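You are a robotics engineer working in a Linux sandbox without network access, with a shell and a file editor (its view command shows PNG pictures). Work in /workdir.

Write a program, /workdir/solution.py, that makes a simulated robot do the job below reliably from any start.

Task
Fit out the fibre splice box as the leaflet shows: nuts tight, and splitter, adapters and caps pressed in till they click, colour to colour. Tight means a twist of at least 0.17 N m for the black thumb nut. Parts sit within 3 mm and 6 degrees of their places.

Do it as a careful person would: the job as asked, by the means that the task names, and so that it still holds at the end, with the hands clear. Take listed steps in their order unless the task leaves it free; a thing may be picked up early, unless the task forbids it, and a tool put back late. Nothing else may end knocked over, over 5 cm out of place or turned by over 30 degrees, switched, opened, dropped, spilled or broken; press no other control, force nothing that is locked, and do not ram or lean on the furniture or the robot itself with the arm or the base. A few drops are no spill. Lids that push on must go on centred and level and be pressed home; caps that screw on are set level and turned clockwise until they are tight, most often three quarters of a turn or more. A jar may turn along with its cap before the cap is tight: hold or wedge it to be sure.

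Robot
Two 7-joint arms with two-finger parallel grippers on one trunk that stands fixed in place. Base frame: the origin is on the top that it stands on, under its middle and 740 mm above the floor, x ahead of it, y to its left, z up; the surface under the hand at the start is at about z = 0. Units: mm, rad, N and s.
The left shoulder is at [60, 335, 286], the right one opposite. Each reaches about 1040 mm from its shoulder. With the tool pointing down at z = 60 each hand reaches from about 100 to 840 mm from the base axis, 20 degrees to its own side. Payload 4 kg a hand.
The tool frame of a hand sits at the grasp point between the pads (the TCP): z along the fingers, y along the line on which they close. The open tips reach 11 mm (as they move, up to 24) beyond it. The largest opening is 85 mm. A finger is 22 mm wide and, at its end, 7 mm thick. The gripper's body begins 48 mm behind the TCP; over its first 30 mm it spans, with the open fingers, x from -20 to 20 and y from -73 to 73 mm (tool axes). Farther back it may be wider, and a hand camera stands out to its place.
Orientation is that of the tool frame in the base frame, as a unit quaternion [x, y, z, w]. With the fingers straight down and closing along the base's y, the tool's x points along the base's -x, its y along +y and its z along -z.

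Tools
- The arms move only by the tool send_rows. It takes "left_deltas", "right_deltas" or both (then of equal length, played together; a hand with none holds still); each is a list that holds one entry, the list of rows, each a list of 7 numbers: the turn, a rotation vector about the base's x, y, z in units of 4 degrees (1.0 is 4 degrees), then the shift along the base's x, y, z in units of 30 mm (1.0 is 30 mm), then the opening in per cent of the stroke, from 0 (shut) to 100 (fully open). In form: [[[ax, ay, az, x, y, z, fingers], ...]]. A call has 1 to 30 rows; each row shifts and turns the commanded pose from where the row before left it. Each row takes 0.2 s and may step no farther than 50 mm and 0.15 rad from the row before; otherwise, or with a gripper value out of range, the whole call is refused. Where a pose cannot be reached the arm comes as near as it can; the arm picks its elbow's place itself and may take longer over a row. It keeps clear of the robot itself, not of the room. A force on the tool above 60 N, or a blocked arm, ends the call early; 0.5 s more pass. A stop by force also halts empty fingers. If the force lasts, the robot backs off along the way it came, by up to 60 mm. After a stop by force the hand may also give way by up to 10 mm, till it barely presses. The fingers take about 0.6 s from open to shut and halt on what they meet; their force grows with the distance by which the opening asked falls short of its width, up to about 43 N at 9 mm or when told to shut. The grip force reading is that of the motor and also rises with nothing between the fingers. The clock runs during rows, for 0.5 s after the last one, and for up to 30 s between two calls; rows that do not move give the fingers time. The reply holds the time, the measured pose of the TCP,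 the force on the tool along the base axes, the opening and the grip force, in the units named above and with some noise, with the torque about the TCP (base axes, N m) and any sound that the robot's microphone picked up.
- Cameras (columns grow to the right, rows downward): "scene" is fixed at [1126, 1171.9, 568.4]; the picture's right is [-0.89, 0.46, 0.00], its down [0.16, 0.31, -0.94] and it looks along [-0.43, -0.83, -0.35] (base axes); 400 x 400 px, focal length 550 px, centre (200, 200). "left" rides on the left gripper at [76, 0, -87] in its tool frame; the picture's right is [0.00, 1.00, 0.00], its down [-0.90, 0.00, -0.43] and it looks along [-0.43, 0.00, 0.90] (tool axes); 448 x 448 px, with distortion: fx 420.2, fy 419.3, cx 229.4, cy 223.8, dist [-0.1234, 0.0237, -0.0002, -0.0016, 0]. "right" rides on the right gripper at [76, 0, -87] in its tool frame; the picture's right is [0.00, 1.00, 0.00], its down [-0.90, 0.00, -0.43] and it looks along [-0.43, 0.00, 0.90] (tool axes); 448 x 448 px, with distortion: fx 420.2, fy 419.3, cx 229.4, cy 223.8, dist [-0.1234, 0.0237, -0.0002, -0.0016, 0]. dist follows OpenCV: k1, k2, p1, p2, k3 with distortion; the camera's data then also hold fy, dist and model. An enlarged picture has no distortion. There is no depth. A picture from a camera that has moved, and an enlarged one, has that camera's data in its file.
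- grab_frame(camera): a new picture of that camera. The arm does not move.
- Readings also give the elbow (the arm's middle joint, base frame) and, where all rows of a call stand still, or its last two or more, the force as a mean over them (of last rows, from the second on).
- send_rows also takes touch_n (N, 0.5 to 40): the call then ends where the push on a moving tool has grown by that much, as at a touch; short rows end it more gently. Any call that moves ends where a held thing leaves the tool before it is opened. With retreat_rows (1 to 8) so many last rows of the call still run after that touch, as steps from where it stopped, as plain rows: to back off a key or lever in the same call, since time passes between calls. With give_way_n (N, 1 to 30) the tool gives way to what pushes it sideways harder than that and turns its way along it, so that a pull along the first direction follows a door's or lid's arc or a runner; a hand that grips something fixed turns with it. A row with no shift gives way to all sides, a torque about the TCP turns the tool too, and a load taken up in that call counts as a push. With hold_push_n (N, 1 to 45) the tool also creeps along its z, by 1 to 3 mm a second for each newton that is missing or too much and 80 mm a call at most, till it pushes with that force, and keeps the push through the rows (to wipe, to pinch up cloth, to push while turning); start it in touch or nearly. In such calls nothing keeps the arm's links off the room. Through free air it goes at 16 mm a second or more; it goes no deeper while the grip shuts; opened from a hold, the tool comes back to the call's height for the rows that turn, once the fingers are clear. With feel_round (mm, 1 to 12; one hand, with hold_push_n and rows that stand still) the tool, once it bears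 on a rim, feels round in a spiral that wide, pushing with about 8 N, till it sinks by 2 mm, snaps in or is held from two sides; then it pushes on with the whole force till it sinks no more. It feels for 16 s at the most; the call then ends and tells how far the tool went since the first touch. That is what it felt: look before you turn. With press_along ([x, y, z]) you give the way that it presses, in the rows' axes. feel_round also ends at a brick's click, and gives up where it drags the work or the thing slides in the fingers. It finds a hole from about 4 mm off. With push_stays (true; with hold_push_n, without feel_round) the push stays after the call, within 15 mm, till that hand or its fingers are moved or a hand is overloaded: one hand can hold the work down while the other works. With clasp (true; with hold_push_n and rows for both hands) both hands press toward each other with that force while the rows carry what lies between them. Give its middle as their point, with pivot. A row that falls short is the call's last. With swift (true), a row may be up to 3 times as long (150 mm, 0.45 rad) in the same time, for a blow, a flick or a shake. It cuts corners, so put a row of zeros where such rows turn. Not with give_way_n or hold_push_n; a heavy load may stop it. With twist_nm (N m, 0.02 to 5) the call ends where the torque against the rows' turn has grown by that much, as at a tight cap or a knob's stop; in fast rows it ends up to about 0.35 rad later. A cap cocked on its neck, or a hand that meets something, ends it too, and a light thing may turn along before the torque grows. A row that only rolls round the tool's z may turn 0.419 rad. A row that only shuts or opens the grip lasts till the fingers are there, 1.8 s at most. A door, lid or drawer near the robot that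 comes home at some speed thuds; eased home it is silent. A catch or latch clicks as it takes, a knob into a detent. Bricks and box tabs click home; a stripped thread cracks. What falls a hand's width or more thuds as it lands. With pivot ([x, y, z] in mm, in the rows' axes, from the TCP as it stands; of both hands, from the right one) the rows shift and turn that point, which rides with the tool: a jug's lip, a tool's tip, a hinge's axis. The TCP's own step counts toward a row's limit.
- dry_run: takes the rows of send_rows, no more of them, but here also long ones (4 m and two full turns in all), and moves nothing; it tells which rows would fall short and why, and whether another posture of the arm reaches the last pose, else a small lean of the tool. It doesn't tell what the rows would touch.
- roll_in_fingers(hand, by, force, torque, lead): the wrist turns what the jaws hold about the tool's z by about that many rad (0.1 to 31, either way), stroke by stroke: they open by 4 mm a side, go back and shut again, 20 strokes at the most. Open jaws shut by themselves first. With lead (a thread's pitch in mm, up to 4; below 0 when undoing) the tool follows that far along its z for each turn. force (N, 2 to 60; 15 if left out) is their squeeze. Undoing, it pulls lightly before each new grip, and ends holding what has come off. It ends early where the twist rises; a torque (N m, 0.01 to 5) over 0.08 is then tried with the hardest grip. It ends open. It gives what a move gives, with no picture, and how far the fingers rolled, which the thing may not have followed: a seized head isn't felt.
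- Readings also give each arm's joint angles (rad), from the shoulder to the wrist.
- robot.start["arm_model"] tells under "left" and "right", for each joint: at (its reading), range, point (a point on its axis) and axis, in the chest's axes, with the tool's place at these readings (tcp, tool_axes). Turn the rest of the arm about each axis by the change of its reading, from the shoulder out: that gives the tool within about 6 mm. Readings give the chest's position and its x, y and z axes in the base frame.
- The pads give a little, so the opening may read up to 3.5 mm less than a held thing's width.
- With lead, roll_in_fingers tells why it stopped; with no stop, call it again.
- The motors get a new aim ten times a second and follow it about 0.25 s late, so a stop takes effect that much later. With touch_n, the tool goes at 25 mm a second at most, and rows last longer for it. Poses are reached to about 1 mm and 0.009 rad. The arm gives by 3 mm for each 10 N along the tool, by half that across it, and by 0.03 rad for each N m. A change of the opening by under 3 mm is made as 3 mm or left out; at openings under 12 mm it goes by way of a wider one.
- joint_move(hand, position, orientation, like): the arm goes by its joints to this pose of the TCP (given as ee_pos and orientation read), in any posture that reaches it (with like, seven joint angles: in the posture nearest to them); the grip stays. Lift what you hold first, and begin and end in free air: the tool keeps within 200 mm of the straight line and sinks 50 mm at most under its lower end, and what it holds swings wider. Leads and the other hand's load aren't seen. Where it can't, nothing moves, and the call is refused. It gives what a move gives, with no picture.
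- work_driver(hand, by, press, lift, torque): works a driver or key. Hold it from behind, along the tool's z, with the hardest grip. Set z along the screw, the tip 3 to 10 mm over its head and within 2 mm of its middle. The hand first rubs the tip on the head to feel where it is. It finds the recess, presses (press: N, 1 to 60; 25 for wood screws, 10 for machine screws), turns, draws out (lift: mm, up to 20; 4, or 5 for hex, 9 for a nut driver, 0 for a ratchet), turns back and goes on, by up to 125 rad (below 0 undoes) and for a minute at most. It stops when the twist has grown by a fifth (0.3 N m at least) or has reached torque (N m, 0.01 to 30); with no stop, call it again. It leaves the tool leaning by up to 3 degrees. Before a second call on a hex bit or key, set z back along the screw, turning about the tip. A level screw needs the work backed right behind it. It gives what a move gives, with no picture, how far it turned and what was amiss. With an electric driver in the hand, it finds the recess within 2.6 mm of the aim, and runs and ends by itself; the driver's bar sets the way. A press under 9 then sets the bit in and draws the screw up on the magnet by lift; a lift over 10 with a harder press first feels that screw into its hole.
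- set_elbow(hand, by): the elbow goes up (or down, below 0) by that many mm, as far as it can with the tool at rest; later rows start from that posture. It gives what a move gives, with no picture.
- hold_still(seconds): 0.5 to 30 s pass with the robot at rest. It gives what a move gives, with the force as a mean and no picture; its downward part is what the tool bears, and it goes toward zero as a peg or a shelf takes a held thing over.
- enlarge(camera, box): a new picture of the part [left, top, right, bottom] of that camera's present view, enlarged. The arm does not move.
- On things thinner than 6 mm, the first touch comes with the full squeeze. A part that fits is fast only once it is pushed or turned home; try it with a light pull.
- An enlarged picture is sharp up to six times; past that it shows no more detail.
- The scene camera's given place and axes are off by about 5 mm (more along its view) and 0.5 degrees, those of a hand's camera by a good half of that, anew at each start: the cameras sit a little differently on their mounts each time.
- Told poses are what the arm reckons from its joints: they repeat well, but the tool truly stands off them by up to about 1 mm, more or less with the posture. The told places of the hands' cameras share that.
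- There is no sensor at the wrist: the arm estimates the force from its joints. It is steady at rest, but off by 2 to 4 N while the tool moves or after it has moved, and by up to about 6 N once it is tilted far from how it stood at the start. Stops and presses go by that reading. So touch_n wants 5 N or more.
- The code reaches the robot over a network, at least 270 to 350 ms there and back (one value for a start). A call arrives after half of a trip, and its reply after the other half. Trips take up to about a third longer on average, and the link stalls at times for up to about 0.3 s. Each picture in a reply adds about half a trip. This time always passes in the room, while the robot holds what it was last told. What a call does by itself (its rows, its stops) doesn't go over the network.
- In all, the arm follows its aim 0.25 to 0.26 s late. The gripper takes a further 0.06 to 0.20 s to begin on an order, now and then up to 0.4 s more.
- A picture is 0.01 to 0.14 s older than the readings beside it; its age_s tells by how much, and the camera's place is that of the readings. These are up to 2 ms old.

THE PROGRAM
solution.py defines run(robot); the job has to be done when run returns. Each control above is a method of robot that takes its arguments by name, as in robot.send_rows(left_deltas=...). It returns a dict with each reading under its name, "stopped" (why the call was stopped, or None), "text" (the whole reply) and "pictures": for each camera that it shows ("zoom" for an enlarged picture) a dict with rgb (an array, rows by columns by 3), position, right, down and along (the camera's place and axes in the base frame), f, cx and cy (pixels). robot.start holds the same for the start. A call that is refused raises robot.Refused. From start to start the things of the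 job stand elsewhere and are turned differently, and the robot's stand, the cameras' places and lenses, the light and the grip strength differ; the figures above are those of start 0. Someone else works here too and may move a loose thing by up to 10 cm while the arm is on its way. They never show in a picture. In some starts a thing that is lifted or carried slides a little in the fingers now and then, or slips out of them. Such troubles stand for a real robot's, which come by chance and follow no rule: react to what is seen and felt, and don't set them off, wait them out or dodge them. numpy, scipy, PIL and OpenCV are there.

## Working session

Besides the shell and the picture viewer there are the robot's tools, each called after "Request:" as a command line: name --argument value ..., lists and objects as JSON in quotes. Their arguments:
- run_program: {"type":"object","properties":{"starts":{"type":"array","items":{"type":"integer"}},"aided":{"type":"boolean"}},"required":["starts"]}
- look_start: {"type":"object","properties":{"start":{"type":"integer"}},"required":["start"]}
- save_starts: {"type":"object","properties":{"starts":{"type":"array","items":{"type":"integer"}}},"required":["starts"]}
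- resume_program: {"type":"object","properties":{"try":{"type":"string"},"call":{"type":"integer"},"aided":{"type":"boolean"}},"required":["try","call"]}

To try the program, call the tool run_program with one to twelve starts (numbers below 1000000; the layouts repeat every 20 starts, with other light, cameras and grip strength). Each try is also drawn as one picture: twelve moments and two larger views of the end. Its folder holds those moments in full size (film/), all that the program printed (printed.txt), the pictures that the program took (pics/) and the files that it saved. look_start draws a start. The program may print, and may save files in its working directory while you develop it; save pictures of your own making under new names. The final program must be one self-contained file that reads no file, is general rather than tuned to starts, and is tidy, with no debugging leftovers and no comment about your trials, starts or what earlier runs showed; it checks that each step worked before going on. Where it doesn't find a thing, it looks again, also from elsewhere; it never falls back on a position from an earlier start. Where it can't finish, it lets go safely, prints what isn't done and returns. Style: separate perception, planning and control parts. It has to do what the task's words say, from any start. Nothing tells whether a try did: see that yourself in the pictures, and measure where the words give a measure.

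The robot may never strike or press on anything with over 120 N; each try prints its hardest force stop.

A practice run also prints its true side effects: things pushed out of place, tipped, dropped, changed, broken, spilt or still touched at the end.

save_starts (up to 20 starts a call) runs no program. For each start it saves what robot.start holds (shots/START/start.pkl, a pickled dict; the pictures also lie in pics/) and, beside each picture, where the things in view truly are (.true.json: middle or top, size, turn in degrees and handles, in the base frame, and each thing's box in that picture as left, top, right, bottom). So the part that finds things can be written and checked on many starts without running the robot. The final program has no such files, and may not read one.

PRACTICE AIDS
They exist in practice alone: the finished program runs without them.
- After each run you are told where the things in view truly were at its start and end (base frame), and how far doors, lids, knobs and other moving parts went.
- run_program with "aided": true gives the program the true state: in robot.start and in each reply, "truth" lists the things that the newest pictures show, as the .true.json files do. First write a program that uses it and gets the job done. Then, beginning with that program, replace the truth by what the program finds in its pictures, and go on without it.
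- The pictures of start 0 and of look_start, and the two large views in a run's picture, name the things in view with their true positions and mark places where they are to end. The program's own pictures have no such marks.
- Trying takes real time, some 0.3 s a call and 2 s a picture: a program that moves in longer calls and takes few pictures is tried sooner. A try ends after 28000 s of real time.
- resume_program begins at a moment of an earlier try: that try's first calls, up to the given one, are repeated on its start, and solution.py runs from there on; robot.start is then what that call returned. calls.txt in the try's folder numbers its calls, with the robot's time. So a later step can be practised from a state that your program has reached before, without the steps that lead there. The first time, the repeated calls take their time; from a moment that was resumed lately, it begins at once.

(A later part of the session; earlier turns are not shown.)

```bash
cd /workdir && cat src/40_control.py
```

```text
# ======================================================================================
# Control
# ======================================================================================

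FULL_GAP = 85.2
TOUCH = 8           # N
GIVE = 0.42         # mm that the arm gives for each N
THREAD = 1.1        # mm that a nut sinks in a turn
TWISTS = (0.22, 0.3)    # N m: to run a nut down, and then to make sure of it


class Trouble(Exception):
    """Something did not go as planned; the step may be tried again."""


class Lost(Trouble):
    """A thing is no longer where it was last known to be."""

    def __init__(self, thing, how):
        super().__init__(f"the {thing.shape.name} {how}")
        self.thing = thing


def around(thing, margin):
    """The corners of a block that holds the thing with a margin."""
    low, high = thing.shape.corners.min(axis=0) - margin, thing.shape.corners.max(axis=0) + margin
    return apply(thing.pose, list(itertools.product(*zip(low, high))))


class Arm:
    """One arm with its gripper and camera, and what it holds. `aim` is the pose that it was last told."""

    def __init__(self, robot, readings, hand):
        self.robot, self.readings, self.hand = robot, readings, hand
        self.reach, self.camera = Reach(robot.start, hand), Camera()
        self.lens = robot.start["pictures"][hand]
        axes = np.array([self.lens[name] for name in ("right", "down", "along")]).T
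        self.mount = inverse(self.pose) @ frame(axes, self.lens["position"])
        self.aim, self.opening = self.pose, self.gap
        self.shape = self.grip = None

    def reading(self, name):
        return np.array(self.readings[f"{self.hand}_{name}"], float)

    @property
    def pose(self):
        return frame(Rotation.from_quat(self.reading("orientation")).as_matrix(), self.reading("ee_pos"))

    @property
    def gap(self):
        return float(self.reading("finger_gap"))

    @property
    def held(self):
        return Thing(self.shape, self.pose @ inverse(self.grip.tool))

    @property
    def body(self):
        return gripper(self.pose, self.grip.width - 1 if self.grip else self.gap)

    def call(self, control, **arguments):
        try:
            reply = getattr(self.robot, control)(**arguments)
        except self.robot.Refused as refusal:
            raise Trouble(f"the robot refused {control}: {refusal}") from refusal
        self.readings.update(reply)
        return reply

    # ---- Moving ----

    def rows(self, poses):
        rows = []
        for before, after in zip([self.aim, *poses], poses):
            change = Rotation.from_matrix(after[:3, :3] @ before[:3, :3].T).as_rotvec(degrees=True)
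            rows.append([*(change / 4).tolist(), *((after - before)[:3, 3] / 30).tolist(), 100 * min(self.opening / FULL_GAP, 1)])
        return {f"{self.hand}_deltas": [rows]}

    def can_follow(self, poses):
        some = poses[::-math.ceil(len(poses) / 30)][::-1]
        try:
            return "fall short" not in self.robot.dry_run(**self.rows(some))["text"]
        except self.robot.Refused:
            return False

    def send(self, poses, **options):
        """Moves through the poses and gives the last reply. Any stop but an asked-for touch is trouble."""
        for first in range(0, len(poses), 30):
            some = poses[first:first + 30]
            reply = self.call("send_rows", **self.rows(some), **options)
            touched = "as much as was asked" in (reply["stopped"] or "")
            fault = "out of reach" if "out of reach" in reply["text"] else not touched and reply["stopped"]
            if touched:
                self.aim = at_height(some[-1], self.pose[2, 3]) if some[-1][2, 2] < -0.99 else self.pose
            else:
                self.aim = self.pose if fault else some[-1]
            self.check_hold()
            if fault:
                raise Trouble(f"the {self.hand} arm {fault}")
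            if touched:
                break
        return reply

    def glide(self, poses):
        """Moves through free air, and learns from where it arrives how far the arm stands off its aim."""
        self.send(poses + poses[-1:])
        self.aim = self.aim @ twist(0.5 * untwist(inverse(self.aim) @ self.pose))

    def move(self, goal, row_shift=25):
        self.glide(line(self.aim, goal, row_shift))

    def feel(self, poses, touch=TOUCH):
        """Moves through the poses, and tells whether the tool met something on the way."""
        return bool(self.send(poses + poses[-1:], touch_n=touch)["stopped"])

    def press(self, lowest_height):
        """Pushes down harder and harder, but not below a height; tells whether something snapped."""
        snapped, rest = False, self.reading("wrist_force")[2]
        for force in (14, 22, 30, 38, 45, 50):
            push = self.reading("wrist_force")[2] - min(rest, 0)
            snapped = "snap" in self.send(line(self.aim, raised(self.aim, -GIVE * np.clip(force - push, 2, 14)), 2))["text"]
            if snapped or self.pose[2, 3] < lowest_height:
                break
        self.send(line(self.aim, at_height(self.aim, self.pose[2, 3]), 8))
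        return snapped

    # ---- Holding ----

    def set_opening(self, opening):
        self.opening = opening
        self.send([self.aim])

    def fits(self, grip, tolerance):
        return abs(self.gap + 0.8 - grip.width) < tolerance

    def check_hold(self):
        if self.shape and not self.fits(self.grip, 4):
            lost, self.shape, self.grip = self.held, None, None
            raise Lost(lost, "left the fingers")

    def take(self, thing, grip):
        """Shuts the fingers on a part; tells whether it is between them, and else opens them again."""
        opening = self.opening
        self.set_opening(0)
        if self.fits(grip, 2.5):
            self.shape, self.grip = thing.shape, replace(grip, tool=inverse(thing.pose) @ self.pose)
        else:
            self.set_opening(opening)
        return self.shape is not None

    def let_go(self, play=8):
        width, self.shape, self.grip = self.grip.width, None, None
        self.set_opening(width + play)

    # ---- Looking ----

    def look(self, points=None):
        """A view of the camera's whole field, or enlarged to these points."""
        size = self.lens["rgb"].shape[0]
        box = [0, 0, size, size]
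        if points is not None:
            local = apply(inverse(self.pose @ self.mount @ self.camera.correction), points)
            flat = local[:, :2] / np.maximum(local[:, 2:], 1)
            flat *= 1 + self.lens.get("dist", [0])[0] * np.minimum((flat ** 2).sum(axis=1, keepdims=True), 1)
            pixels = flat * self.lens["f"] + (self.lens["cx"], self.lens["cy"])
            side = int(np.clip(np.ptp(pixels, axis=0).max(), 80, size))
            left, top = np.clip((pixels.min(axis=0) + pixels.max(axis=0) - side) / 2, 0, size - side).astype(int).tolist()
            box = [left, top, left + side, top + side]
        return View(self.robot.enlarge(camera=self.hand, box=box)["pictures"]["zoom"], self.camera, self.body)

    def measure_held(self):
        """Finds where the part sits in the fingers."""
        thing = fit_held(self.look(around(self.held, 12)), self.held, self.pose)
        if thing is None:
            raise Trouble(f"the {self.shape.name} does not sit well in the fingers")
        self.grip = replace(self.grip, tool=inverse(thing.pose) @ self.pose)


class Bench:
    """The two arms, what is known of the things on the table, and the moves that find them."""

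    # Places and headings for a look over the table, as for the left hand; each survey takes the next set.
    SURVEYS = (((390, 100, 180), (340, 30, 90), (590, 30, 90), (600, 300, 90), (450, 330, 150)),
               ((330, 230, 200), (420, 120, 130), (520, 0, 60), (660, 130, 90), (560, 400, 120), (360, 400, 170)))

    def __init__(self, robot):
        readings = dict(robot.start)
        self.arms = {hand: Arm(robot, readings, hand) for hand in HANDS}
        self.surveys = itertools.cycle(self.SURVEYS)
        self.box = self.table = None
        self.fixtures, self.stock = [], []
        self.fitted = []    # in the box's frame

    def other(self, arm):
        return next(other for other in self.arms.values() if other is not arm)

    def contents(self):
        return [item.at(self.box.pose @ item.pose) for item in self.fitted]

    def known(self):
        return [self.box, *self.contents(), *self.fixtures]

    def room(self, without=None):
        return Room([thing for thing in self.known() + self.stock if thing is not without])

    # ---- Getting about ----

    def try_travel(self, arm, goal, opening=None, beside=False):
        """Goes to a pose in free air, if there is a way. Unless the hands are to meet, the other one makes room."""
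        other = self.other(arm)
        if not beside and distance(other.pose, self.parking(other)) > 20:
            self.park(other)
        carried = [gripper(np.eye(4), max(arm.gap, opening or 0))]
        if arm.shape:
            carried.append(Thing(arm.shape, inverse(arm.grip.tool)))
        things = [other.body] + (self.known() + self.stock if self.box else [])
        ways = routes(arm.reach, arm.aim, arm.reading("joint angles")[6] * arm.reach.side, goal, carried, Room(things))
        for poses in itertools.islice(ways, 4):
            if len(poses) < 4 or arm.can_follow(poses):
                arm.opening = opening or arm.opening
                arm.glide(poses + [goal])
                return True
        return False

    def travel(self, arm, goal, opening=None, beside=False):
        if not self.try_travel(arm, goal, opening, beside):
            raise Trouble(f"the {arm.hand} hand found no way to {goal[:3, 3].round()}")

    @staticmethod
    def parking(arm):
        return fingers_down(470, 480 * arm.reach.side, 320, 120 * arm.reach.side)

    def park(self, arm):
        self.travel(arm, self.parking(arm), beside=True)

    # ---- Looking ----

    def view_from(self, arm, x, y, z, yaw):
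        return [arm.look()] if self.try_travel(arm, fingers_down(x, y, z, yaw), FULL_GAP) else []

    def survey(self, wanted):
        """Looks over the whole table for the box, the fixtures and the wanted shapes."""
        for arm in self.arms.values():
            if self.box is None:
                arm.move(at_height(arm.aim, 340), ROW_SHIFT)
        places = next(self.surveys)
        views = [view for arm in self.arms.values() for x, y, yaw in places
                 for view in self.view_from(arm, x, y * arm.reach.side, 340, yaw * arm.reach.side)]
        box = find_box(views, self.fitted)
        if box is None:
            raise Trouble("the box was not found")
        self.box = box
        if self.table is None:
            self.fixtures = [thing for thing in [find_board(TableMap(views), box)] if thing]
            for arm in reversed(self.arms.values()):
                self.calibrate(arm)
            self.table = TableMap(views)
            board = find_board(self.table, self.box)
            self.fixtures = [thing for thing in (board, find_rack(self.table, views, self.box, board)) if thing]
        self.stock = take_stock(views, TableMap(views), wanted, self.known())

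    def calibrate(self, arm):
        (x, y), side = self.box.pose[:2, 3], arm.reach.side
        views = [view for dx, dy, z, yaw in ((40, 50, 190, 70), (40, -50, 190, 70), (0, 0, 160, 160), (20, 0, 190, 250))
                 for view in self.view_from(arm, x + dx, y + dy * side, z, yaw * side)]
        box = learn_camera(arm.camera, views, self.box)
        if box is None:
            raise Trouble(f"the {arm.hand} camera did not see the box well")
        self.box = box

    def search(self, thing):
        """Looks for a part round about where it last was, and puts it back into the stock if it is found."""
        x, y = thing.pose[:2, 3]
        arm, views = self.arms["left" if y > 0 else "right"], []
        for yaw in (90, 150, 30, 200):
            reach = min(1, 650 / math.hypot(x, y))
            if len(views) < 2:
                views += self.view_from(arm, max(x * reach, 300), y * reach, 270, yaw * arm.reach.side)
        self.stock += take_stock(views, self.table, [thing.shape], self.known() + self.stock)

    def inspect(self, arm, tool, thing):
        """Looks closely at a part from both sides of a grip; gives it as it is seen, or None."""
        views = []
        for aside in sorted((35, -35), key=lambda aside: distance(arm.pose, tool @ shift(0, aside, 0))):
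            if self.try_travel(arm, backed(tool, LOOK_BACK) @ shift(0, aside, 0), FULL_GAP):
                views.append(arm.look(around(thing, 16)))
        if not views:
            self.travel(arm, backed(tool, LOOK_BACK), FULL_GAP)
            views.append(arm.look(around(thing, 16)))
        return recognise(views, thing.pose[:3, 3], [thing.shape], self.known())

    def measure_box(self, view, covers):
        """The box as this view shows it, with the errors of its camera."""
        others = self.contents() + covers
        box, support = fit([view], self.box, slack((3, 3, 0.7), (0.1, 0.1, 1)), others=others, reaches=(2.5, 1.5, 0.8, 0.5, 0.3))
        if support < 0.5:
            raise Lost(self.box, "is not where it was")
        self.box = box.at(levelled(box.pose))
        return box


class Job(Bench):
    """The moves that fit the parts."""

    def __init__(self, robot):
        super().__init__(robot)
        self.steps = leaflet()     # those still to do

    # ---- Fetching a part ----

    def pick_up(self, step):
        things = [thing for thing in self.stock if thing.shape is step.shape]
        thing, looked = min(things, key=lambda thing: distance(thing.pose, self.box.pose @ step.seat)), None
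        for _ in range(4):
            pick = self.choose_pick(thing, step)
            arm = self.arms[pick.hand]
            if looked and looked.hand == pick.hand and angle_between(looked.tool[:3, 0], pick.tool[:3, 0]) < 50:
                break
            seen, looked = self.inspect(arm, pick.tool, thing), pick
            if seen is None:
                raise Lost(thing, "is not where it was")
            thing.pose = seen.pose
        self.travel(arm, backed(pick.tool, 50), pick.opening)
        arm.move(backed(pick.tool, 28))
        if arm.feel(line(arm.aim, pick.tool, 4.5)) or not arm.take(thing, pick.grip):
            raise Lost(thing, "did not come between the fingers")
        self.stock.remove(thing)
        arm.move(raised(arm.aim, 55), 20)
        return arm

    def choose_pick(self, thing, step):
        reaches = {hand: arm.reach for hand, arm in self.arms.items()}
        poses = {hand: arm.aim for hand, arm in self.arms.items()}
        for pick in picks(thing, self.box.pose @ step.seat, reaches, self.room(without=thing), poses):
            return pick
        raise Trouble(f"there is no way to take hold of the {thing.shape.name}")

    def offer(self, giver, taker):
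        """Brings the two hands together for a handover; gives the grip that the taker is to use, or None."""
        room = self.room()
        places = [place + (0, 0, 110) for place in free_places(self.table, room, giver.reach)[:40]] + [(480, 0, 200)]
        for grip in handover_grips(giver.shape, giver.grip):
            for pose in itertools.islice(handover_poses(giver.reach, taker.reach, room, places, giver.grip, grip), 3):
                if self.try_travel(giver, pose @ giver.grip.tool) and \
                        self.try_travel(taker, backed(pose @ grip.tool, 70), FULL_GAP, beside=True):
                    return grip
        return None

    def hand_over(self, giver):
        """Passes the part to the other hand, which takes it from its top; gives the arm that then holds it."""
        taker = self.other(giver)
        for _ in range(2):
            grip = self.offer(giver, taker)
            if grip is None:
                break
            giver.measure_held()
            view = taker.look(around(giver.held, 9))
            guess = sweep(view, giver.held, slack((2.5, 2.5, 0), (0, 0, 0)), 0.7, taker.pose[:3, :3], [giver.body])[0]
            thing, _ = fit([view], guess, slack((1, 1, 1), (0.7, 0.7, 0.7)), others=[giver.body], reaches=(1.5, 1, 0.6, 0.4))
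            if label_up([view], thing, [giver.body]) is not thing:
                giver.grip = giver.grip.turned(UPSIDE_DOWN)
                continue
            taker.opening = grip.width + 10
            taker.move(backed(thing.pose @ grip.tool, 28))
            if taker.feel(line(taker.aim, thing.pose @ grip.tool, 4.5)) or not taker.take(thing, grip):
                taker.move(backed(taker.aim, 70))
                giver.send([giver.aim])
                continue
            giver.let_go(14)
            giver.move(backed(giver.aim, 80))
            return taker
        return giver

    def set_down(self, arm):
        room, shape = self.room(), arm.shape
        for pose in itertools.islice(settings_down(arm.reach, room, free_places(self.table, room, arm.reach), shape, arm.grip), 8):
            tool = pose @ arm.grip.tool
            if self.try_travel(arm, raised(tool, 55)):
                arm.move(raised(tool, 20))
                arm.feel(line(arm.aim, raised(tool, -3), 2.5), 6)
                self.stock.append(Thing(shape, pose))
                arm.let_go(12)
                arm.move(backed(arm.aim, 55))
                return
        raise Trouble(f"there is no room to set the {shape.name} down")

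    def placings(self, arm, step):
        return placings(arm.reach, self.room(), self.box.pose @ step.seat, arm.shape, arm.grip)

    def fetch(self, step):
        """Gives the arm that holds the step's part ready to go in."""
        for _ in range(4):
            arm = self.pick_up(step)
            if not any(self.placings(arm, step)):
                arm = self.hand_over(arm)
            if any(self.placings(arm, step)):
                return arm
            self.set_down(arm)
        raise Trouble(f"the {step.shape.name} could not be turned the right way")

    # ---- Fitting a part ----

    def line_up(self, arm, step):
        """Brings the held part over its place, looks at both, and gives the tool's pose for the part on its seat."""
        for _, tool in itertools.islice(self.placings(arm, step), 4):
            seat = inverse(self.box.pose) @ tool @ inverse(arm.grip.tool)
            if self.try_travel(arm, at_height(tool, LOOK_HEIGHT)):
                arm.measure_held()
                goal = self.measure_box(arm.look(), [arm.held]).pose @ seat @ arm.grip.tool
                if not arm.grip.from_above:
                    break
                return goal
        raise Trouble(f"the {step.shape.name} could not be brought over its place")

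    @staticmethod
    def insert(arm, goal, step):
        """Lowers the held part as far as it goes without force; tells whether that is far enough."""
        for aside in ((0, 0), (0, 0), (1, 0), (-1, 0), (0, 1), (0, -1)):
            target = shift(*aside, 0) @ goal
            arm.move(raised(target, step.entry + 4))
            for touch in (TOUCH, 1.5 * TOUCH):
                if not arm.feel(descent(target, step, arm.aim[2, 3] - goal[2, 3]), touch):
                    return False
                if arm.pose[2, 3] - goal[2, 3] < step.tight + 2:
                    return True
                target = shift(*(goal - arm.pose)[:2, 3], 0) @ target
        return False

    @staticmethod
    def screw_down(arm, goal, step):
        """Turns the nut that has been set on its stud until it is tight, and leaves the fingers open."""
        arm.shape = arm.grip = None
        turned, twists = 0, list(TWISTS)
        while twists and turned < 70:
            first = len(twists) == len(TWISTS)
            reply = arm.call("roll_in_fingers", hand=arm.hand, by=15 if first else 0.5, force=30, torque=twists[0], lead=THREAD)
            turned += reply["fingers rolled"]
            if "twist" in reply["text"] or not first:
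                twists.pop(0)
            arm.aim, arm.opening = arm.pose, arm.gap
            arm.move(at_height(arm.aim, goal[2, 3] + max(0, step.tight - THREAD * turned / math.tau)))
        if twists:
            raise Trouble("the thumb nut does not get tight")

    def press_on_top(self, arm, step):
        """Pushes a part home with the shut fingers; tells whether it snapped."""
        top = apply(self.box.pose @ step.seat, (0, 0, step.shape.corners[:, 2].max()))
        goal = frame(fingers_down(0, 0, 0, heading(-arm.aim[:3, 0]))[:3, :3], top + (0, 0, finger_reach(0)))
        arm.move(raised(goal, step.entry + 25))
        arm.set_opening(0)
        snapped = arm.feel(descent(goal, step, step.entry + 25)) and step.fixing == "press" and arm.press(goal[2, 3] - 3)
        arm.move(raised(goal, step.entry + 25))
        return snapped

    def check_seated(self, arm, step):
        """Draws the hand back and tells how far above its seat the part stands, or None if it is not there."""
        arm.move(at_height(arm.aim, max(LOOK_HEIGHT, step.seat[2, 3] + 105)))
        view = arm.look()
        box = self.measure_box(view, [Thing(step.shape, self.box.pose @ step.seat)])
        others = [box] + [item.at(box.pose @ item.pose) for item in self.fitted]
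        return height_above_seat(view, Thing(step.shape, box.pose @ step.seat), step.entry, others)

    def put(self, arm, step):
        for _ in range(3):
            goal = self.line_up(arm, step)
            if self.insert(arm, goal, step):
                break
            arm.move(at_height(arm.aim, LOOK_HEIGHT))
        else:
            raise Trouble(f"the {step.shape.name} does not go in")
        fast = True
        if step.fixing == "screw":
            self.screw_down(arm, goal, step)
        else:
            fast = step.fixing == "lay" or arm.press(goal[2, 3] - 2.5)
            arm.let_go()
        if not fast:
            fast = self.press_on_top(arm, step)
        height = self.check_seated(arm, step)
        print("  seated", step.shape.name, fast, height and round(height, 1))

    # ---- The whole job ----

    def recover(self):
        """Draws both hands back into free air, and sets down whatever they hold."""
        for arm in self.arms.values():
            if not arm.shape and distance(arm.pose, self.parking(arm)) > 20:
                arm.move(backed(arm.aim, 55))
        for arm in self.arms.values():
            if arm.shape:
                arm.move(raised(arm.aim, max(0, LOOK_HEIGHT - arm.aim[2, 3])))
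                self.set_down(arm)

    def work(self):
        """Does the steps in their order, and gives up when one of them has failed too often."""
        trouble, failures = None, 0
        while self.steps and failures < 8:
            step = self.steps[0]
            try:
                if trouble:
                    lost, trouble = getattr(trouble, "thing", None), None
                    self.stock = [thing for thing in self.stock if thing is not lost]
                    self.recover()
                    if lost and lost.shape is BOX:
                        self.stock = []
                    elif lost:
                        self.search(lost)
                if not any(thing.shape is step.shape for thing in self.stock):
                    self.survey([step.shape for step in self.steps])
                if not any(thing.shape is step.shape for thing in self.stock):
                    raise Trouble(f"the {step.shape.name} was not found")
                self.put(self.fetch(step), step)
                self.fitted.append(Thing(step.shape, step.seat))
                self.steps.pop(0)
                failures = 0
            except Trouble as error:
                print(f"Trouble: {error}")
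                trouble, failures = error, failures + 1


def run(robot):
    job = Job(robot)
    job.work()
    for arm in job.arms.values():
        job.park(arm)
```

```bash
cd /workdir && cat dev/debug.py dev/lib.py dev/lg.sh dev/show.py dev/build.sh dev/x_sub.py; ls runs; ls runs/017_start5 | head -30
```

```text
# ---- dev only ----
import pickle as _pk, time as _tm, traceback as _tb, builtins as _bi
_LOG=open('log.txt','w'); _CALLS=[0]
np.set_printoptions(precision=2,suppress=True,linewidth=200)
def _log(*a): _bi.print(*a,file=_LOG,flush=True)
def print(*a):
    _log('##',*a)
    if not str(a[0]).startswith(' '): _bi.print(_CALLS[0],*a)
def _ps(p): return f'({p[0,3]:.1f},{p[1,3]:.1f},{p[2,3]:.1f} y{heading(p[:3,0]):.1f} z{p[:3,2].round(2)})'
class _Proxy:
    def __init__(s,r): s._r=r; s.start=r.start; s.Refused=r.Refused
    def __getattr__(s,name):
        def f(**k):
            _CALLS[0]+=1
            r=getattr(s._r,name)(**k)
            if name=='enlarge': return r
            if name=='dry_run':
                if 'every row' not in r['text']: _log(_CALLS[0],'dry',r['text'])
                return r
            if name=='roll_in_fingers' and 'fingers rolled' not in r: _log('KEYS',list(r)); r['fingers rolled']=float(r['text'].split('fingers rolled:')[1].split()[0])
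            h=k.get('hand') or ('left' if 'left_deltas' in k else 'right')
            extra=[l for l in r['text'].split('\n') if not l.startswith(('left_','right_','chest','clock')) and 'joints allow' not in l]
            n=len(k[h+'_deltas'][0]) if h+'_deltas' in k else name
            _log(_CALLS[0],f"{r['clock']:.0f}s",h[0],n,{a:b for a,b in k.items() if 'deltas' not in a and a!='hand'} or '',r[h+'_ee_pos'],'F',r[h+'_wrist_force'],'gap',r[h+'_finger_gap'],r[h+'_grip_force'],*extra)
            return r
        return f
_send=Arm.send
def _send2(self,poses,*a,**k):
    r=_send(self,poses,*a,**k); e=untwist(self.pose@inverse(poses[-1])); _log('      err',(self.pose-poses[-1])[:3,3].round(1),np.degrees(e[3:]).round(1)); return r
Arm.send=_send2
_look=Arm.look
def _look2(self,points=None):
    v=_look(self,points); v.n=_CALLS[0]
    _pk.dump(dict(rgb=cv2.imencode('.png',v.rgb.astype(np.uint8))[1],told=v.told,f=v.focal,c=v.centre,cor=v.camera.correction,hue=v.camera.table_hue,tool=v.gripper.pose,gap=self.grip.width-1 if self.grip else self.gap,hand=self.hand),_VF); _pk.dump(v.n,_VF); _VF.flush()
    return v
_VF=open('views.pk','wb'); Arm.look=_look2
_FF=open('fits.pk','wb')
def _wrap(name,show):
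    g=globals()[name]
    def f(*a,**k):
        r=g(*a,**k); show(r,*a,**k); return r
    globals()[name]=f
def _rec(tag,views,before,after,others=()):
    _pk.dump((tag,[v.n for v in views],before.shape.name,before.pose,after.pose if after else None,[(t.shape.name,t.pose) for t in others]),_FF); _FF.flush()
def _d(a,b,axes):
    e=untwist(inverse(frame(axes,a.pose[:3,3]))@b.pose@inverse(a.pose)@frame(axes,a.pose[:3,3])); return f'{e[:3].round(1)} {np.degrees(e[3:]).round(1)}'
def _s1(r,views,place,shapes,known,*a): _log('   recognise',[v.n for v in views],shapes[0].name,place.round(1),r and r.shape.name,r and _ps(r.pose)); _rec('rec',views,Thing(shapes[0],shift(*place)),r,known)
def _s2(r,v,t,tool,*a): _log('   held',v.n,r and _d(t,r,tool[:3,:3])); _rec('held',[v],t,r)
def _s3(r,*a): _log('   stock',[v.n for v in a[0]],len(r),[(t.shape.name,t.pose[:3,3].round().tolist()) for t in r]); _pk.dump([(t.shape.name,t.pose) for t in list(r)+list(a[3])],open(f'stock{_CALLS[0]}.pk','wb'))
_wrap('recognise',_s1); _wrap('fit_held',_s2); _wrap('take_stock',_s3)
_wrap('learn_camera',lambda r,c,*a:_log('   camera',untwist(c.correction)*[1,1,1,57.3,57.3,57.3],r and _ps(r.pose)))
_fit=fit
def fit(views,thing,*a,**k):
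    r=_fit(views,thing,*a,**k); who=_tb.extract_stack(limit=2)[0].name
    if who=='<genexpr>': who=_tb.extract_stack(limit=3)[0].name+'*'
    if who in('measure_box','hand_over','fit_held','fit_held*','height_above_seat'):
        _log('     fit',who,views[0].n,_d(thing,r[0],np.eye(3)),f'support {r[1]:.2f}',f'like {likeness(views[0],r[0]):.2f}' if who[0]=='h' else '')
        if who[:3]!='fit': _rec(who,views,thing,r[0],k.get('others',()))
    return r
_run=run
def run(robot):
    t=_tm.time()
    try: _run(_Proxy(robot))
    except Exception: _log(_tb.format_exc()); _bi.print(_tb.format_exc()[-600:])
    _log('real',round(_tm.time()-t),'cpu',round(_tm.process_time()))
import glob,json,pickle,time,sys
for _f in sorted(glob.glob('/workdir/src/*.py')): exec(compile(open(_f).read(),_f,'exec'))
np.set_printoptions(precision=2,suppress=True,linewidth=200)
def truth(s):
    d={}
    for f in glob.glob(f'/workdir/shots/{s%20}/pics/*.true.json'):
        for t in json.load(open(f))['things']: d[(t['name'],tuple(t['centre']))]=t
    return list(d.values())
MOUNT={h:frame(np.array([[0,1,0],[-0.9022,0,-0.4313],[-0.4313,0,0.9022]]).T,p) for h,p in (('left',(75.6,0.05,-86.05)),('right',(76.05,-1.2,-86.15)))}
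def mkview(c,h,cam,gap=85):
    v=View(c,cam,None); v.gripper=Thing(gripper_shape(gap),v.told@inverse(MOUNT[h])); v.h=h; return v
def draw(v,things,k=1,others=()):
    o=cv2.resize(v.rgb.astype(np.uint8),None,fx=k,fy=k,interpolation=cv2.INTER_CUBIC)
    for t in things:
        if t is None: continue
        for u in v.project(outline(v,t,others)[0]): cv2.circle(o,tuple(np.round(((u+0.5)*k-0.5)*8).astype(int)),6,(255,0,255),-1,cv2.LINE_AA,3)
    return o
PAL=np.array([(200,170,110),(255,255,255),(128,128,128),(0,0,0),(0,0,255),(0,200,0),(255,0,0),(255,255,0),(255,128,0),(90,0,90)],np.uint8)
def save(ims,cols,sc=1,f='/workdir/pics/z.png'):
    ims=[cv2.resize(i,None,fx=sc,fy=sc,interpolation=cv2.INTER_AREA) for i in ims]
    h=max(i.shape[0] for i in ims); w=max(i.shape[1] for i in ims)
    W=np.zeros((h*((len(ims)+cols-1)//cols),w*cols,3),np.uint8)
    for k,i in enumerate(ims): W[h*(k//cols):h*(k//cols)+i.shape[0],w*(k%cols):w*(k%cols)+i.shape[1]]=i
    cv2.imwrite(f,W[...,::-1])
def ps(p): return f'({p[0,3]:.1f},{p[1,3]:.1f},{p[2,3]:.1f} y{heading(p[:3,0]):.1f} z{p[:3,2].round(2)})'
ALL=[*CASSETTES.values(),COVER,NUT,NUT,DRUM,SPLITTER,GROMMET,GROMMET,*ADAPTERS.values(),*CAPS.values()]
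SH={x.name:x for x in ALL+[BOX,BOARD,RACK]}
def rundir(r): return sorted(glob.glob(f'/workdir/runs/{r}*'))[0]
def stream(f):
    with open(f,'rb') as F:
        while 1:
            try: yield pickle.load(F)
            except Exception: return
def loadviews(r):
    it=stream(rundir(r)+'/views.pk'); out={}; cams={}
    for d in it:
        n=next(it); t=d['told']; cams[d['hand']]=cam=cams.get(d['hand']) or Camera(); cam.correction,cam.table_hue=d['cor'],d['hue']
        v=View(dict(right=t[:3,0],down=t[:3,1],along=t[:3,2],position=t[:3,3],f=d['f'],cx=d['c'][0]+.5,cy=d['c'][1]+.5,rgb=np.zeros((448,448,3),np.uint8)),cam,Thing(gripper_shape(round(d['gap'])),d['tool']))
        del v.rgb; v.png=d['rgb']; v.n=n; v.hand=d['hand']; out[n]=v
    return out
View.rgb=cached_property(lambda s:cv2.imdecode(s.png,1).astype(np.float32)); View.rgb.__set_name__(View,'rgb')
def loadfits(r): return [(tag,ns,Thing(SH[n],a),b is not None and Thing(SH[n],b) or None,[Thing(SH[m],p) for m,p in o if m in SH]) for tag,ns,n,a,b,o in stream(rundir(r)+'/fits.pk')]
#!/bin/bash
# lg.sh RUN FROM TO : log lines between call numbers
f=$(ls -d /workdir/runs/$1* | head -1)/log.txt
awk -v a=${2:-0} -v b=${3:-99999} '{ if ($1 ~ /^[0-9]+$/) n=$1; if (n>=a && n<=b) print }' $f | sed -e 's/the force on the tool changed by as much as was asked; the commanded pose now lies on the row.s line, as far along as the tool got/TOUCH/' -e "s/'press_along': \[0, 0, -1\]//" -e 's/ (right hand)//; s/ (left hand)//' | cut -c1-${W:-330}
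from lib import *
r=sys.argv[1]; V=loadviews(r); F=loadfits(r); ims=[]
for n in map(int,sys.argv[4:]):
    t=[f[3] or f[2] for f in F if n in f[1]]; im=draw(V[n],t); cv2.putText(im,str(n),(2,14),0,0.5,(255,0,255)); ims.append(im)
save(ims,int(sys.argv[2]),float(sys.argv[3]))
#!/bin/bash
cd /workdir
if [ "$1" = final ]; then cat src/*.py > solution.py; else cat src/*.py dev/debug.py $1 > solution.py; fi
python3 -c "import ast;ast.parse(open('solution.py').read())" && wc -l solution.py
def _run(robot):
    job = Job(robot)
    job.survey()
    for step in job.steps[7:]:
        print(step.shape.name)
        try: job.put(job.fetch(step), step)
        except Trouble as e:
            print('TROUBLE',e); break
002_start1
003_start0
004_start0
005_start0
006_start0
007_start0
008_start2
008_start5
009_start1
009_start10
009_start13
009_start14
009_start18
009_start19
009_start2
009_start5
009_start7
009_start9
010_start0
011_start0
012_start0
013_start0
014_start0
015_start0
015_start1
016_start0
017_start2
017_start3
017_start4
017_start5
017_start6
017_start7
calls.txt
film
film.png
fits.pk
log.txt
pics
printed.txt
solution.py
stock60.pk
views.pk
```

View /workdir/start0/pics/000_scene.png

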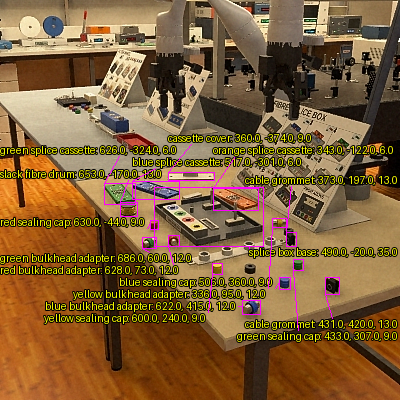

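```bash
cd /workdir && for s in 4 5; do echo == $s; grep -n "seated\|Trouble" runs/017_start$s/log.txt | cut -c1-150; done
```

```text
== 4
118:##   seated blue cassette True -1.4
153:##   seated orange cassette True -0.6
190:##   seated green cassette True -1.2
227:##   seated cover True -0.5
272:##   seated thumb nut True -0.6
288:## Trouble: the thumb nut did not come between the fingers
340:##   seated thumb nut True -0.2
377:##   seated drum True 0.8
469:##   seated splitter True -1.2
529:##   seated grommet True -1.6
564:##   seated grommet True -1.8
630:##   seated blue adapter True 8.7
713:##   seated green adapter True 8.7
783:##   seated red adapter True 9.3
879:##   seated yellow adapter False 9.8
924:##   seated blue cap True -1.7
984:##   seated green cap True -1.7
1027:##   seated red cap True -2.3
1184:## Trouble: the yellow cap does not go in
1353:## Trouble: the yellow cap does not go in
1522:## Trouble: the yellow cap does not go in
1691:## Trouble: the yellow cap does not go in
1860:## Trouble: the yellow cap does not go in
2029:## Trouble: the yellow cap does not go in
2198:## Trouble: the yellow cap does not go in
2367:## Trouble: the yellow cap does not go in
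== 5
88:##   seated blue cassette True -0.8
125:##   seated orange cassette True -0.7
160:##   seated green cassette True -1.4
195:##   seated cover True -0.7
240:##   seated thumb nut True 0.2
287:##   seated thumb nut True -0.9
322:##   seated drum True 0.9
412:##   seated splitter False -0.6
451:##   seated grommet True -0.0
486:##   seated grommet True -2.2
590:##   seated blue adapter True 9.6
675:##   seated green adapter True 0.1
741:##   seated red adapter True 8.2
835:##   seated yellow adapter False -1.2
878:##   seated blue cap True -1.7
921:##   seated green cap True -1.4
966:##   seated red cap True -1.8
1053:## Trouble: the yellow cap does not go in
1160:## Trouble: the yellow cap does not go in
1233:## Trouble: the yellow cap does not go in
1306:## Trouble: the yellow cap does not go in
1379:## Trouble: the yellow cap does not go in
1452:## Trouble: the yellow cap does not go in
1525:## Trouble: the yellow cap does not go in
1598:## Trouble: the yellow cap does not go in
```

```bash
cd /workdir && sed -n '605,630p;690,713p;760,783p;835,879p' runs/017_start4/log.txt | sed -e 's/the force on the tool changed by as much as was asked; the commanded pose now lies on the row.s line, as far along as the tool got/TOUCH/' | cut -c1-200
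```

```text
     fit fit_held 373 [0.  0.1 0.2] [ 0.5 -0.3 -0.2] support 0.83 
     fit fit_held* 373 [0.1 0.  0.1] [ 0.   0.1 -0.2] support 0.84 
     fit fit_held* 373 [1.1 0.6 2.5] [ 0.   0.1 -0.2] support 0.84 
     fit fit_held* 373 [2.2 1.3 4.9] [-1.8  3.2 -0.1] support 0.85 
     fit fit_held* 373 [-1.  -0.6 -2.2] [ 0.   0.1 -0.2] support 0.84 
   held 373 [-0.4 -0.6 -0.2] [0.3 0.6 1.7]
     fit measure_box 374 [-0.9 -0.5 -0.1] [-0.  -0.   0.1] support 0.92 
375 1017s r 3  [577.5, -89.8, 79.6] F [-0.1, -0.5, 0.8] gap 13.6 33.5
      err [-0.4 -0.6  0. ] [ 0.1 -0.2 -0.1]
376 1019s r 11 {'touch_n': 8} [577.2, -89.5, 67.7] F [-0.1, -0.8, 1.3] gap 13.6 32.8 stopped in row 10 (right hand): TOUCH
      err [-0.7 -0.3  5.6] [ 0.2 -0.  -0.1]
377 1021s r 3  [577.3, -89.5, 67.7] F [-3.1, -2.2, 9.7] gap 13.6 33.1
      err [-0.6 -0.3  5.3] [ 0.2 -0.  -0.1]
378 1022s r 3  [577.4, -89.4, 66.0] F [-5.3, -2.8, 15.2] gap 13.6 33.0
      err [-0.5 -0.2  8.8] [ 0.1  0.1 -0.1]
379 1024s r 3  [577.5, -89.0, 62.7] F [-7.7, -4.2, 19.5] gap 13.6 32.4 heard: snap
      err [-0.4  0.2 11.4] [ 0.2 -0.  -0.1]
380 1025s r 2  [577.5, -89.0, 62.7] F [-1.1, -1.3, 1.3] gap 13.6 32.4
      err [-0.4  0.2  0. ] [ 0.2 -0.  -0.1]
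381 1026s r 1  [577.4, -89.2, 63.5] F [-0.2, -2.5, 0.7] gap 22.9 0.0
      err [-0.5 -0.   0.8] [ 0.1 -0.2 -0.1]
382 1028s r 4  [577.3, -90.2, 137.4] F [-0.3, 0.2, -0.2] gap 22.9 0.1
      err [-0.6 -1.   0.4] [ 0.1 -0.2 -0.1]
     fit measure_box 383 [ 0.2  0.1 -0.2] [-0. -0.  0.] support 0.89 
     fit height_above_seat 383 [-0.3 -0.4 -0.9] [0.  0.2 0.1] support 0.39 like 0.85
##   seated blue adapter True 8.7
     fit fit_held* 417 [0.9 0.6 2.1] [ 0.2 -0.3 -0.1] support 0.96 
     fit fit_held* 417 [1.8 1.2 4.4] [-1.6  2.6 -0.1] support 0.96 
     fit fit_held* 417 [-1.  -0.7 -2.4] [ 0.1 -0.1  0. ] support 0.96 
   held 417 [-0.1  0.  -0.1] [0.1 0.7 1.5]
     fit measure_box 418 [ 0.   0.1 -0.1] [-0.  0. -0.] support 0.88 
419 1091s r 3  [576.4, -41.1, 80.4] F [-0.3, -1.1, -0.7] gap 13.6 32.7
      err [-0.6  0.1  0.3] [ 0.   0.1 -0.3]
420 1094s r 11 {'touch_n': 8} [576.8, -41.2, 68.0] F [-2.1, -1.6, 0.0] gap 13.6 32.6 stopped in row 11 (right hand): TOUCH
      err [-0.2  0.   5.3] [ 0.   0.1 -0.3]
421 1095s r 3  [576.9, -41.2, 67.5] F [-5.9, -2.7, 9.2] gap 13.6 32.6
      err [-0.1  0.   5.4] [-0.1  0.2 -0.1]
422 1097s r 3  [577.2, -40.7, 64.4] F [-5.3, -4.1, 12.4] gap 13.6 32.9
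      err [0.2 0.5 7.7] [-0.1  0.2 -0.1]
423 1098s r 3  [577.2, -40.8, 63.2] F [-7.9, -5.3, 21.1] gap 13.6 33.4 heard: snap
      err [ 0.2  0.4 12.3] [ 0.1  0.1 -0.1]
424 1100s r 2  [577.2, -40.8, 63.2] F [-1.9, -2.5, 2.0] gap 13.6 32.9
      err [ 0.2  0.4 -0. ] [ 0.1 -0.  -0.1]
425 1101s r 1  [577.3, -40.7, 63.2] F [-1.2, -2.2, 1.7] gap 22.9 0.1
      err [ 0.3  0.5 -0. ] [ 0.1 -0.  -0.1]
426 1103s r 4  [576.4, -41.3, 136.8] F [0.1, -0.8, -1.3] gap 22.9 0.0
      err [-0.6 -0.1 -0.2] [ 0.   0.1 -0.2]
     fit measure_box 427 [-0.  -0.2 -0.1] [-0.  0. -0.] support 0.89 
     fit height_above_seat 427 [ 0.2 -0.3 -0.3] [ 0.1 -0.1 -0. ] support 0.44 like 0.79
##   seated green adapter True 8.7
     fit fit_held* 455 [-1.6 -0.8 -3.5] [ 1.6 -3.2 -0.1] support 0.89 
   held 455 [-1.   0.4  0.1] [0.  0.3 1.5]
     fit measure_box 456 [ 0.1  0.2 -0.2] [-0. -0. -0.] support 0.87 
457 1159s r 3  [576.9, 7.4, 78.8] F [0.9, -0.4, -0.3] gap 13.6 32.3
      err [ 0.4  0.4 -0. ] [-0.1  0.  -0. ]
458 1162s r 11 {'touch_n': 8} [576.4, 7.3, 69.1] F [-1.6, -1.2, -0.1] gap 13.6 33.0 stopped in row 8 (right hand): TOUCH
      err [-0.1  0.3  7.8] [-0.1  0.  -0. ]
459 1163s r 3  [576.5, 7.3, 69.0] F [-4.6, -3.1, 5.4] gap 13.6 32.7
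      err [0.  0.3 5.8] [-0.1  0.1 -0. ]
460 1164s r 3  [577.1, 7.3, 67.6] F [-5.7, -2.7, 13.4] gap 13.6 32.4
      err [ 0.6  0.3 10.3] [-0.1 -0.1 -0. ]
461 1166s r 3  [577.4, 7.7, 66.3] F [-7.8, -4.0, 20.0] gap 13.6 32.1
      err [ 0.9  0.7 14.8] [ 0.  -0.1 -0. ]
462 1167s r 3  [577.6, 7.6, 62.9] F [-9.0, -6.4, 22.9] gap 13.6 33.3 heard: snap
      err [ 1.1  0.6 17.3] [ 0.  -0.1 -0. ]
463 1169s r 3  [577.5, 7.5, 62.9] F [1.0, 0.1, -0.3] gap 13.6 32.8
      err [1.  0.5 0. ] [ 0.1 -0.2 -0. ]
464 1170s r 1  [576.6, 6.6, 64.2] F [-0.3, -2.3, 0.0] gap 22.9 0.1
      err [ 0.1 -0.4  1.3] [ 0.1 -0.2 -0. ]
465 1172s r 4  [577.3, 6.7, 138.5] F [-0.1, -1.6, -1.9] gap 22.9 0.1
      err [ 0.8 -0.3  1.5] [ 0.1 -0.3 -0. ]
     fit measure_box 466 [ 0.2 -0.2 -0. ] [-0. -0.  0.] support 0.85 
     fit height_above_seat 466 [0.1 0.1 0.3] [ 0.1 -0.   0.1] support 0.36 like 0.83
##   seated red adapter True 9.3
498 1235s r 11 {'touch_n': 8} [575.4, 54.4, 71.2] F [-0.7, -0.4, 1.0] gap 13.6 32.6 stopped in row 9 (right hand): TOUCH
      err [-0.1  0.1  8.7] [-0.2  0.   0.1]
499 1237s r 3  [575.5, 54.4, 71.1] F [-3.4, -2.1, 8.5] gap 13.6 32.8
      err [-0.   0.1  5.4] [-0.1  0.   0.1]
500 1238s r 3  [576.3, 55.0, 68.3] F [-3.1, -1.6, 12.0] gap 13.6 33.6
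      err [0.8 0.7 8.2] [ 0.1 -0.   0.1]
501 1240s r 3  [576.7, 55.3, 67.8] F [-5.1, -3.7, 17.5] gap 13.6 32.7
      err [ 1.2  1.  13.6] [ 0.1 -0.3  0.1]
502 1241s r 3  [577.1, 55.9, 67.5] F [-8.0, -5.7, 25.7] gap 13.6 33.1
      err [ 1.6  1.6 19.2] [ 0.1 -0.4  0.1]
503 1243s r 3  [577.2, 56.1, 67.3] F [-11.8, -8.5, 34.7] gap 13.6 32.8
      err [ 1.7  1.8 24.9] [ 0.2 -0.4  0.1]
504 1244s r 3  [577.4, 56.1, 67.1] F [-13.8, -9.5, 43.0] gap 13.6 32.1
      err [ 1.9  1.8 30.6] [ 0.3 -0.3  0.1]
505 1246s r 4  [576.9, 55.5, 67.6] F [1.3, 2.0, 0.8] gap 13.6 32.8
      err [1.4 1.2 0.5] [ 0.2 -0.2  0.1]
506 1247s r 1  [575.7, 53.9, 66.6] F [-1.7, 0.5, 1.7] gap 22.9 0.0
      err [ 0.2 -0.4 -0.5] [-0.  -0.1  0.1]
507 1249s r 3  [575.2, 53.7, 110.0] F [-0.2, -1.4, -0.9] gap 22.9 0.0
      err [-0.1 -0.6 -0.3] [-0.2 -0.3  0.1]
508 1250s r 1  [575.3, 53.7, 109.9] F [-0.3, -1.4, -1.1] gap 0.0 26.7
      err [ 0.  -0.3 -0.3] [-0.1 -0.1  0. ]
509 1254s r 17 {'touch_n': 8} [575.7, 54.0, 78.2] F [-0.1, -2.1, 1.5] gap 0.0 26.3 stopped in row 16 (right hand): TOUCH
      err [ 0.4 -0.3  6.9] [0.1 0.1 0.1]
510 1256s r 3  [575.8, 54.1, 78.2] F [-2.1, -3.7, 7.9] gap 0.0 22.8
      err [ 0.5 -0.2  5.2] [0.2 0.2 0.1]
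511 1257s r 3  [575.8, 54.9, 77.9] F [-3.7, -4.3, 15.8] gap 0.0 22.5
      err [ 0.5  0.6 10.8] [ 0.4 -0.   0.1]
512 1258s r 3  [576.0, 55.0, 77.8] F [-6.7, -6.7, 24.5] gap 0.0 23.3
      err [ 0.7  0.7 16.6] [ 0.4 -0.   0.1]
513 1260s r 3  [576.3, 55.2, 77.7] F [-10.0, -9.2, 33.2] gap 0.0 22.8
      err [ 1.   0.9 22.2] [ 0.4 -0.   0.1]
514 1261s r 3  [576.5, 55.3, 77.6] F [-12.9, -11.2, 40.5] gap 0.0 23.0
      err [ 1.2  1.  27. ] [ 0.4 -0.   0.1]
515 1263s r 2  [576.6, 55.4, 77.6] F [-13.0, -11.0, 44.2] gap 0.0 22.6
      err [ 1.3  1.1 31. ] [ 0.5 -0.1  0.1]
516 1264s r 4  [575.7, 54.5, 77.8] F [0.9, 0.2, 1.5] gap 0.0 23.0
      err [0.4 0.2 0.2] [0.2 0.1 0.1]
517 1266s r 3  [575.8, 54.4, 109.3] F [-1.4, -0.9, -0.6] gap 0.0 26.4
      err [ 0.5  0.1 -1. ] [0.1 0.1 0.1]
518 1267s r 3  [575.8, 54.2, 137.1] F [-0.9, -1.1, 0.1] gap 0.0 26.6
      err [ 0.2 -0.2  0.1] [ 0.2 -0.   0. ]
     fit measure_box 519 [-0.1  0.4 -0.1] [ 0. -0.  0.] support 0.92 
     fit height_above_seat 519 [-0.1  0.2  0.2] [ 0.1  0.1 -0. ] support 0.37 like 0.78
##   seated yellow adapter False 9.8
```

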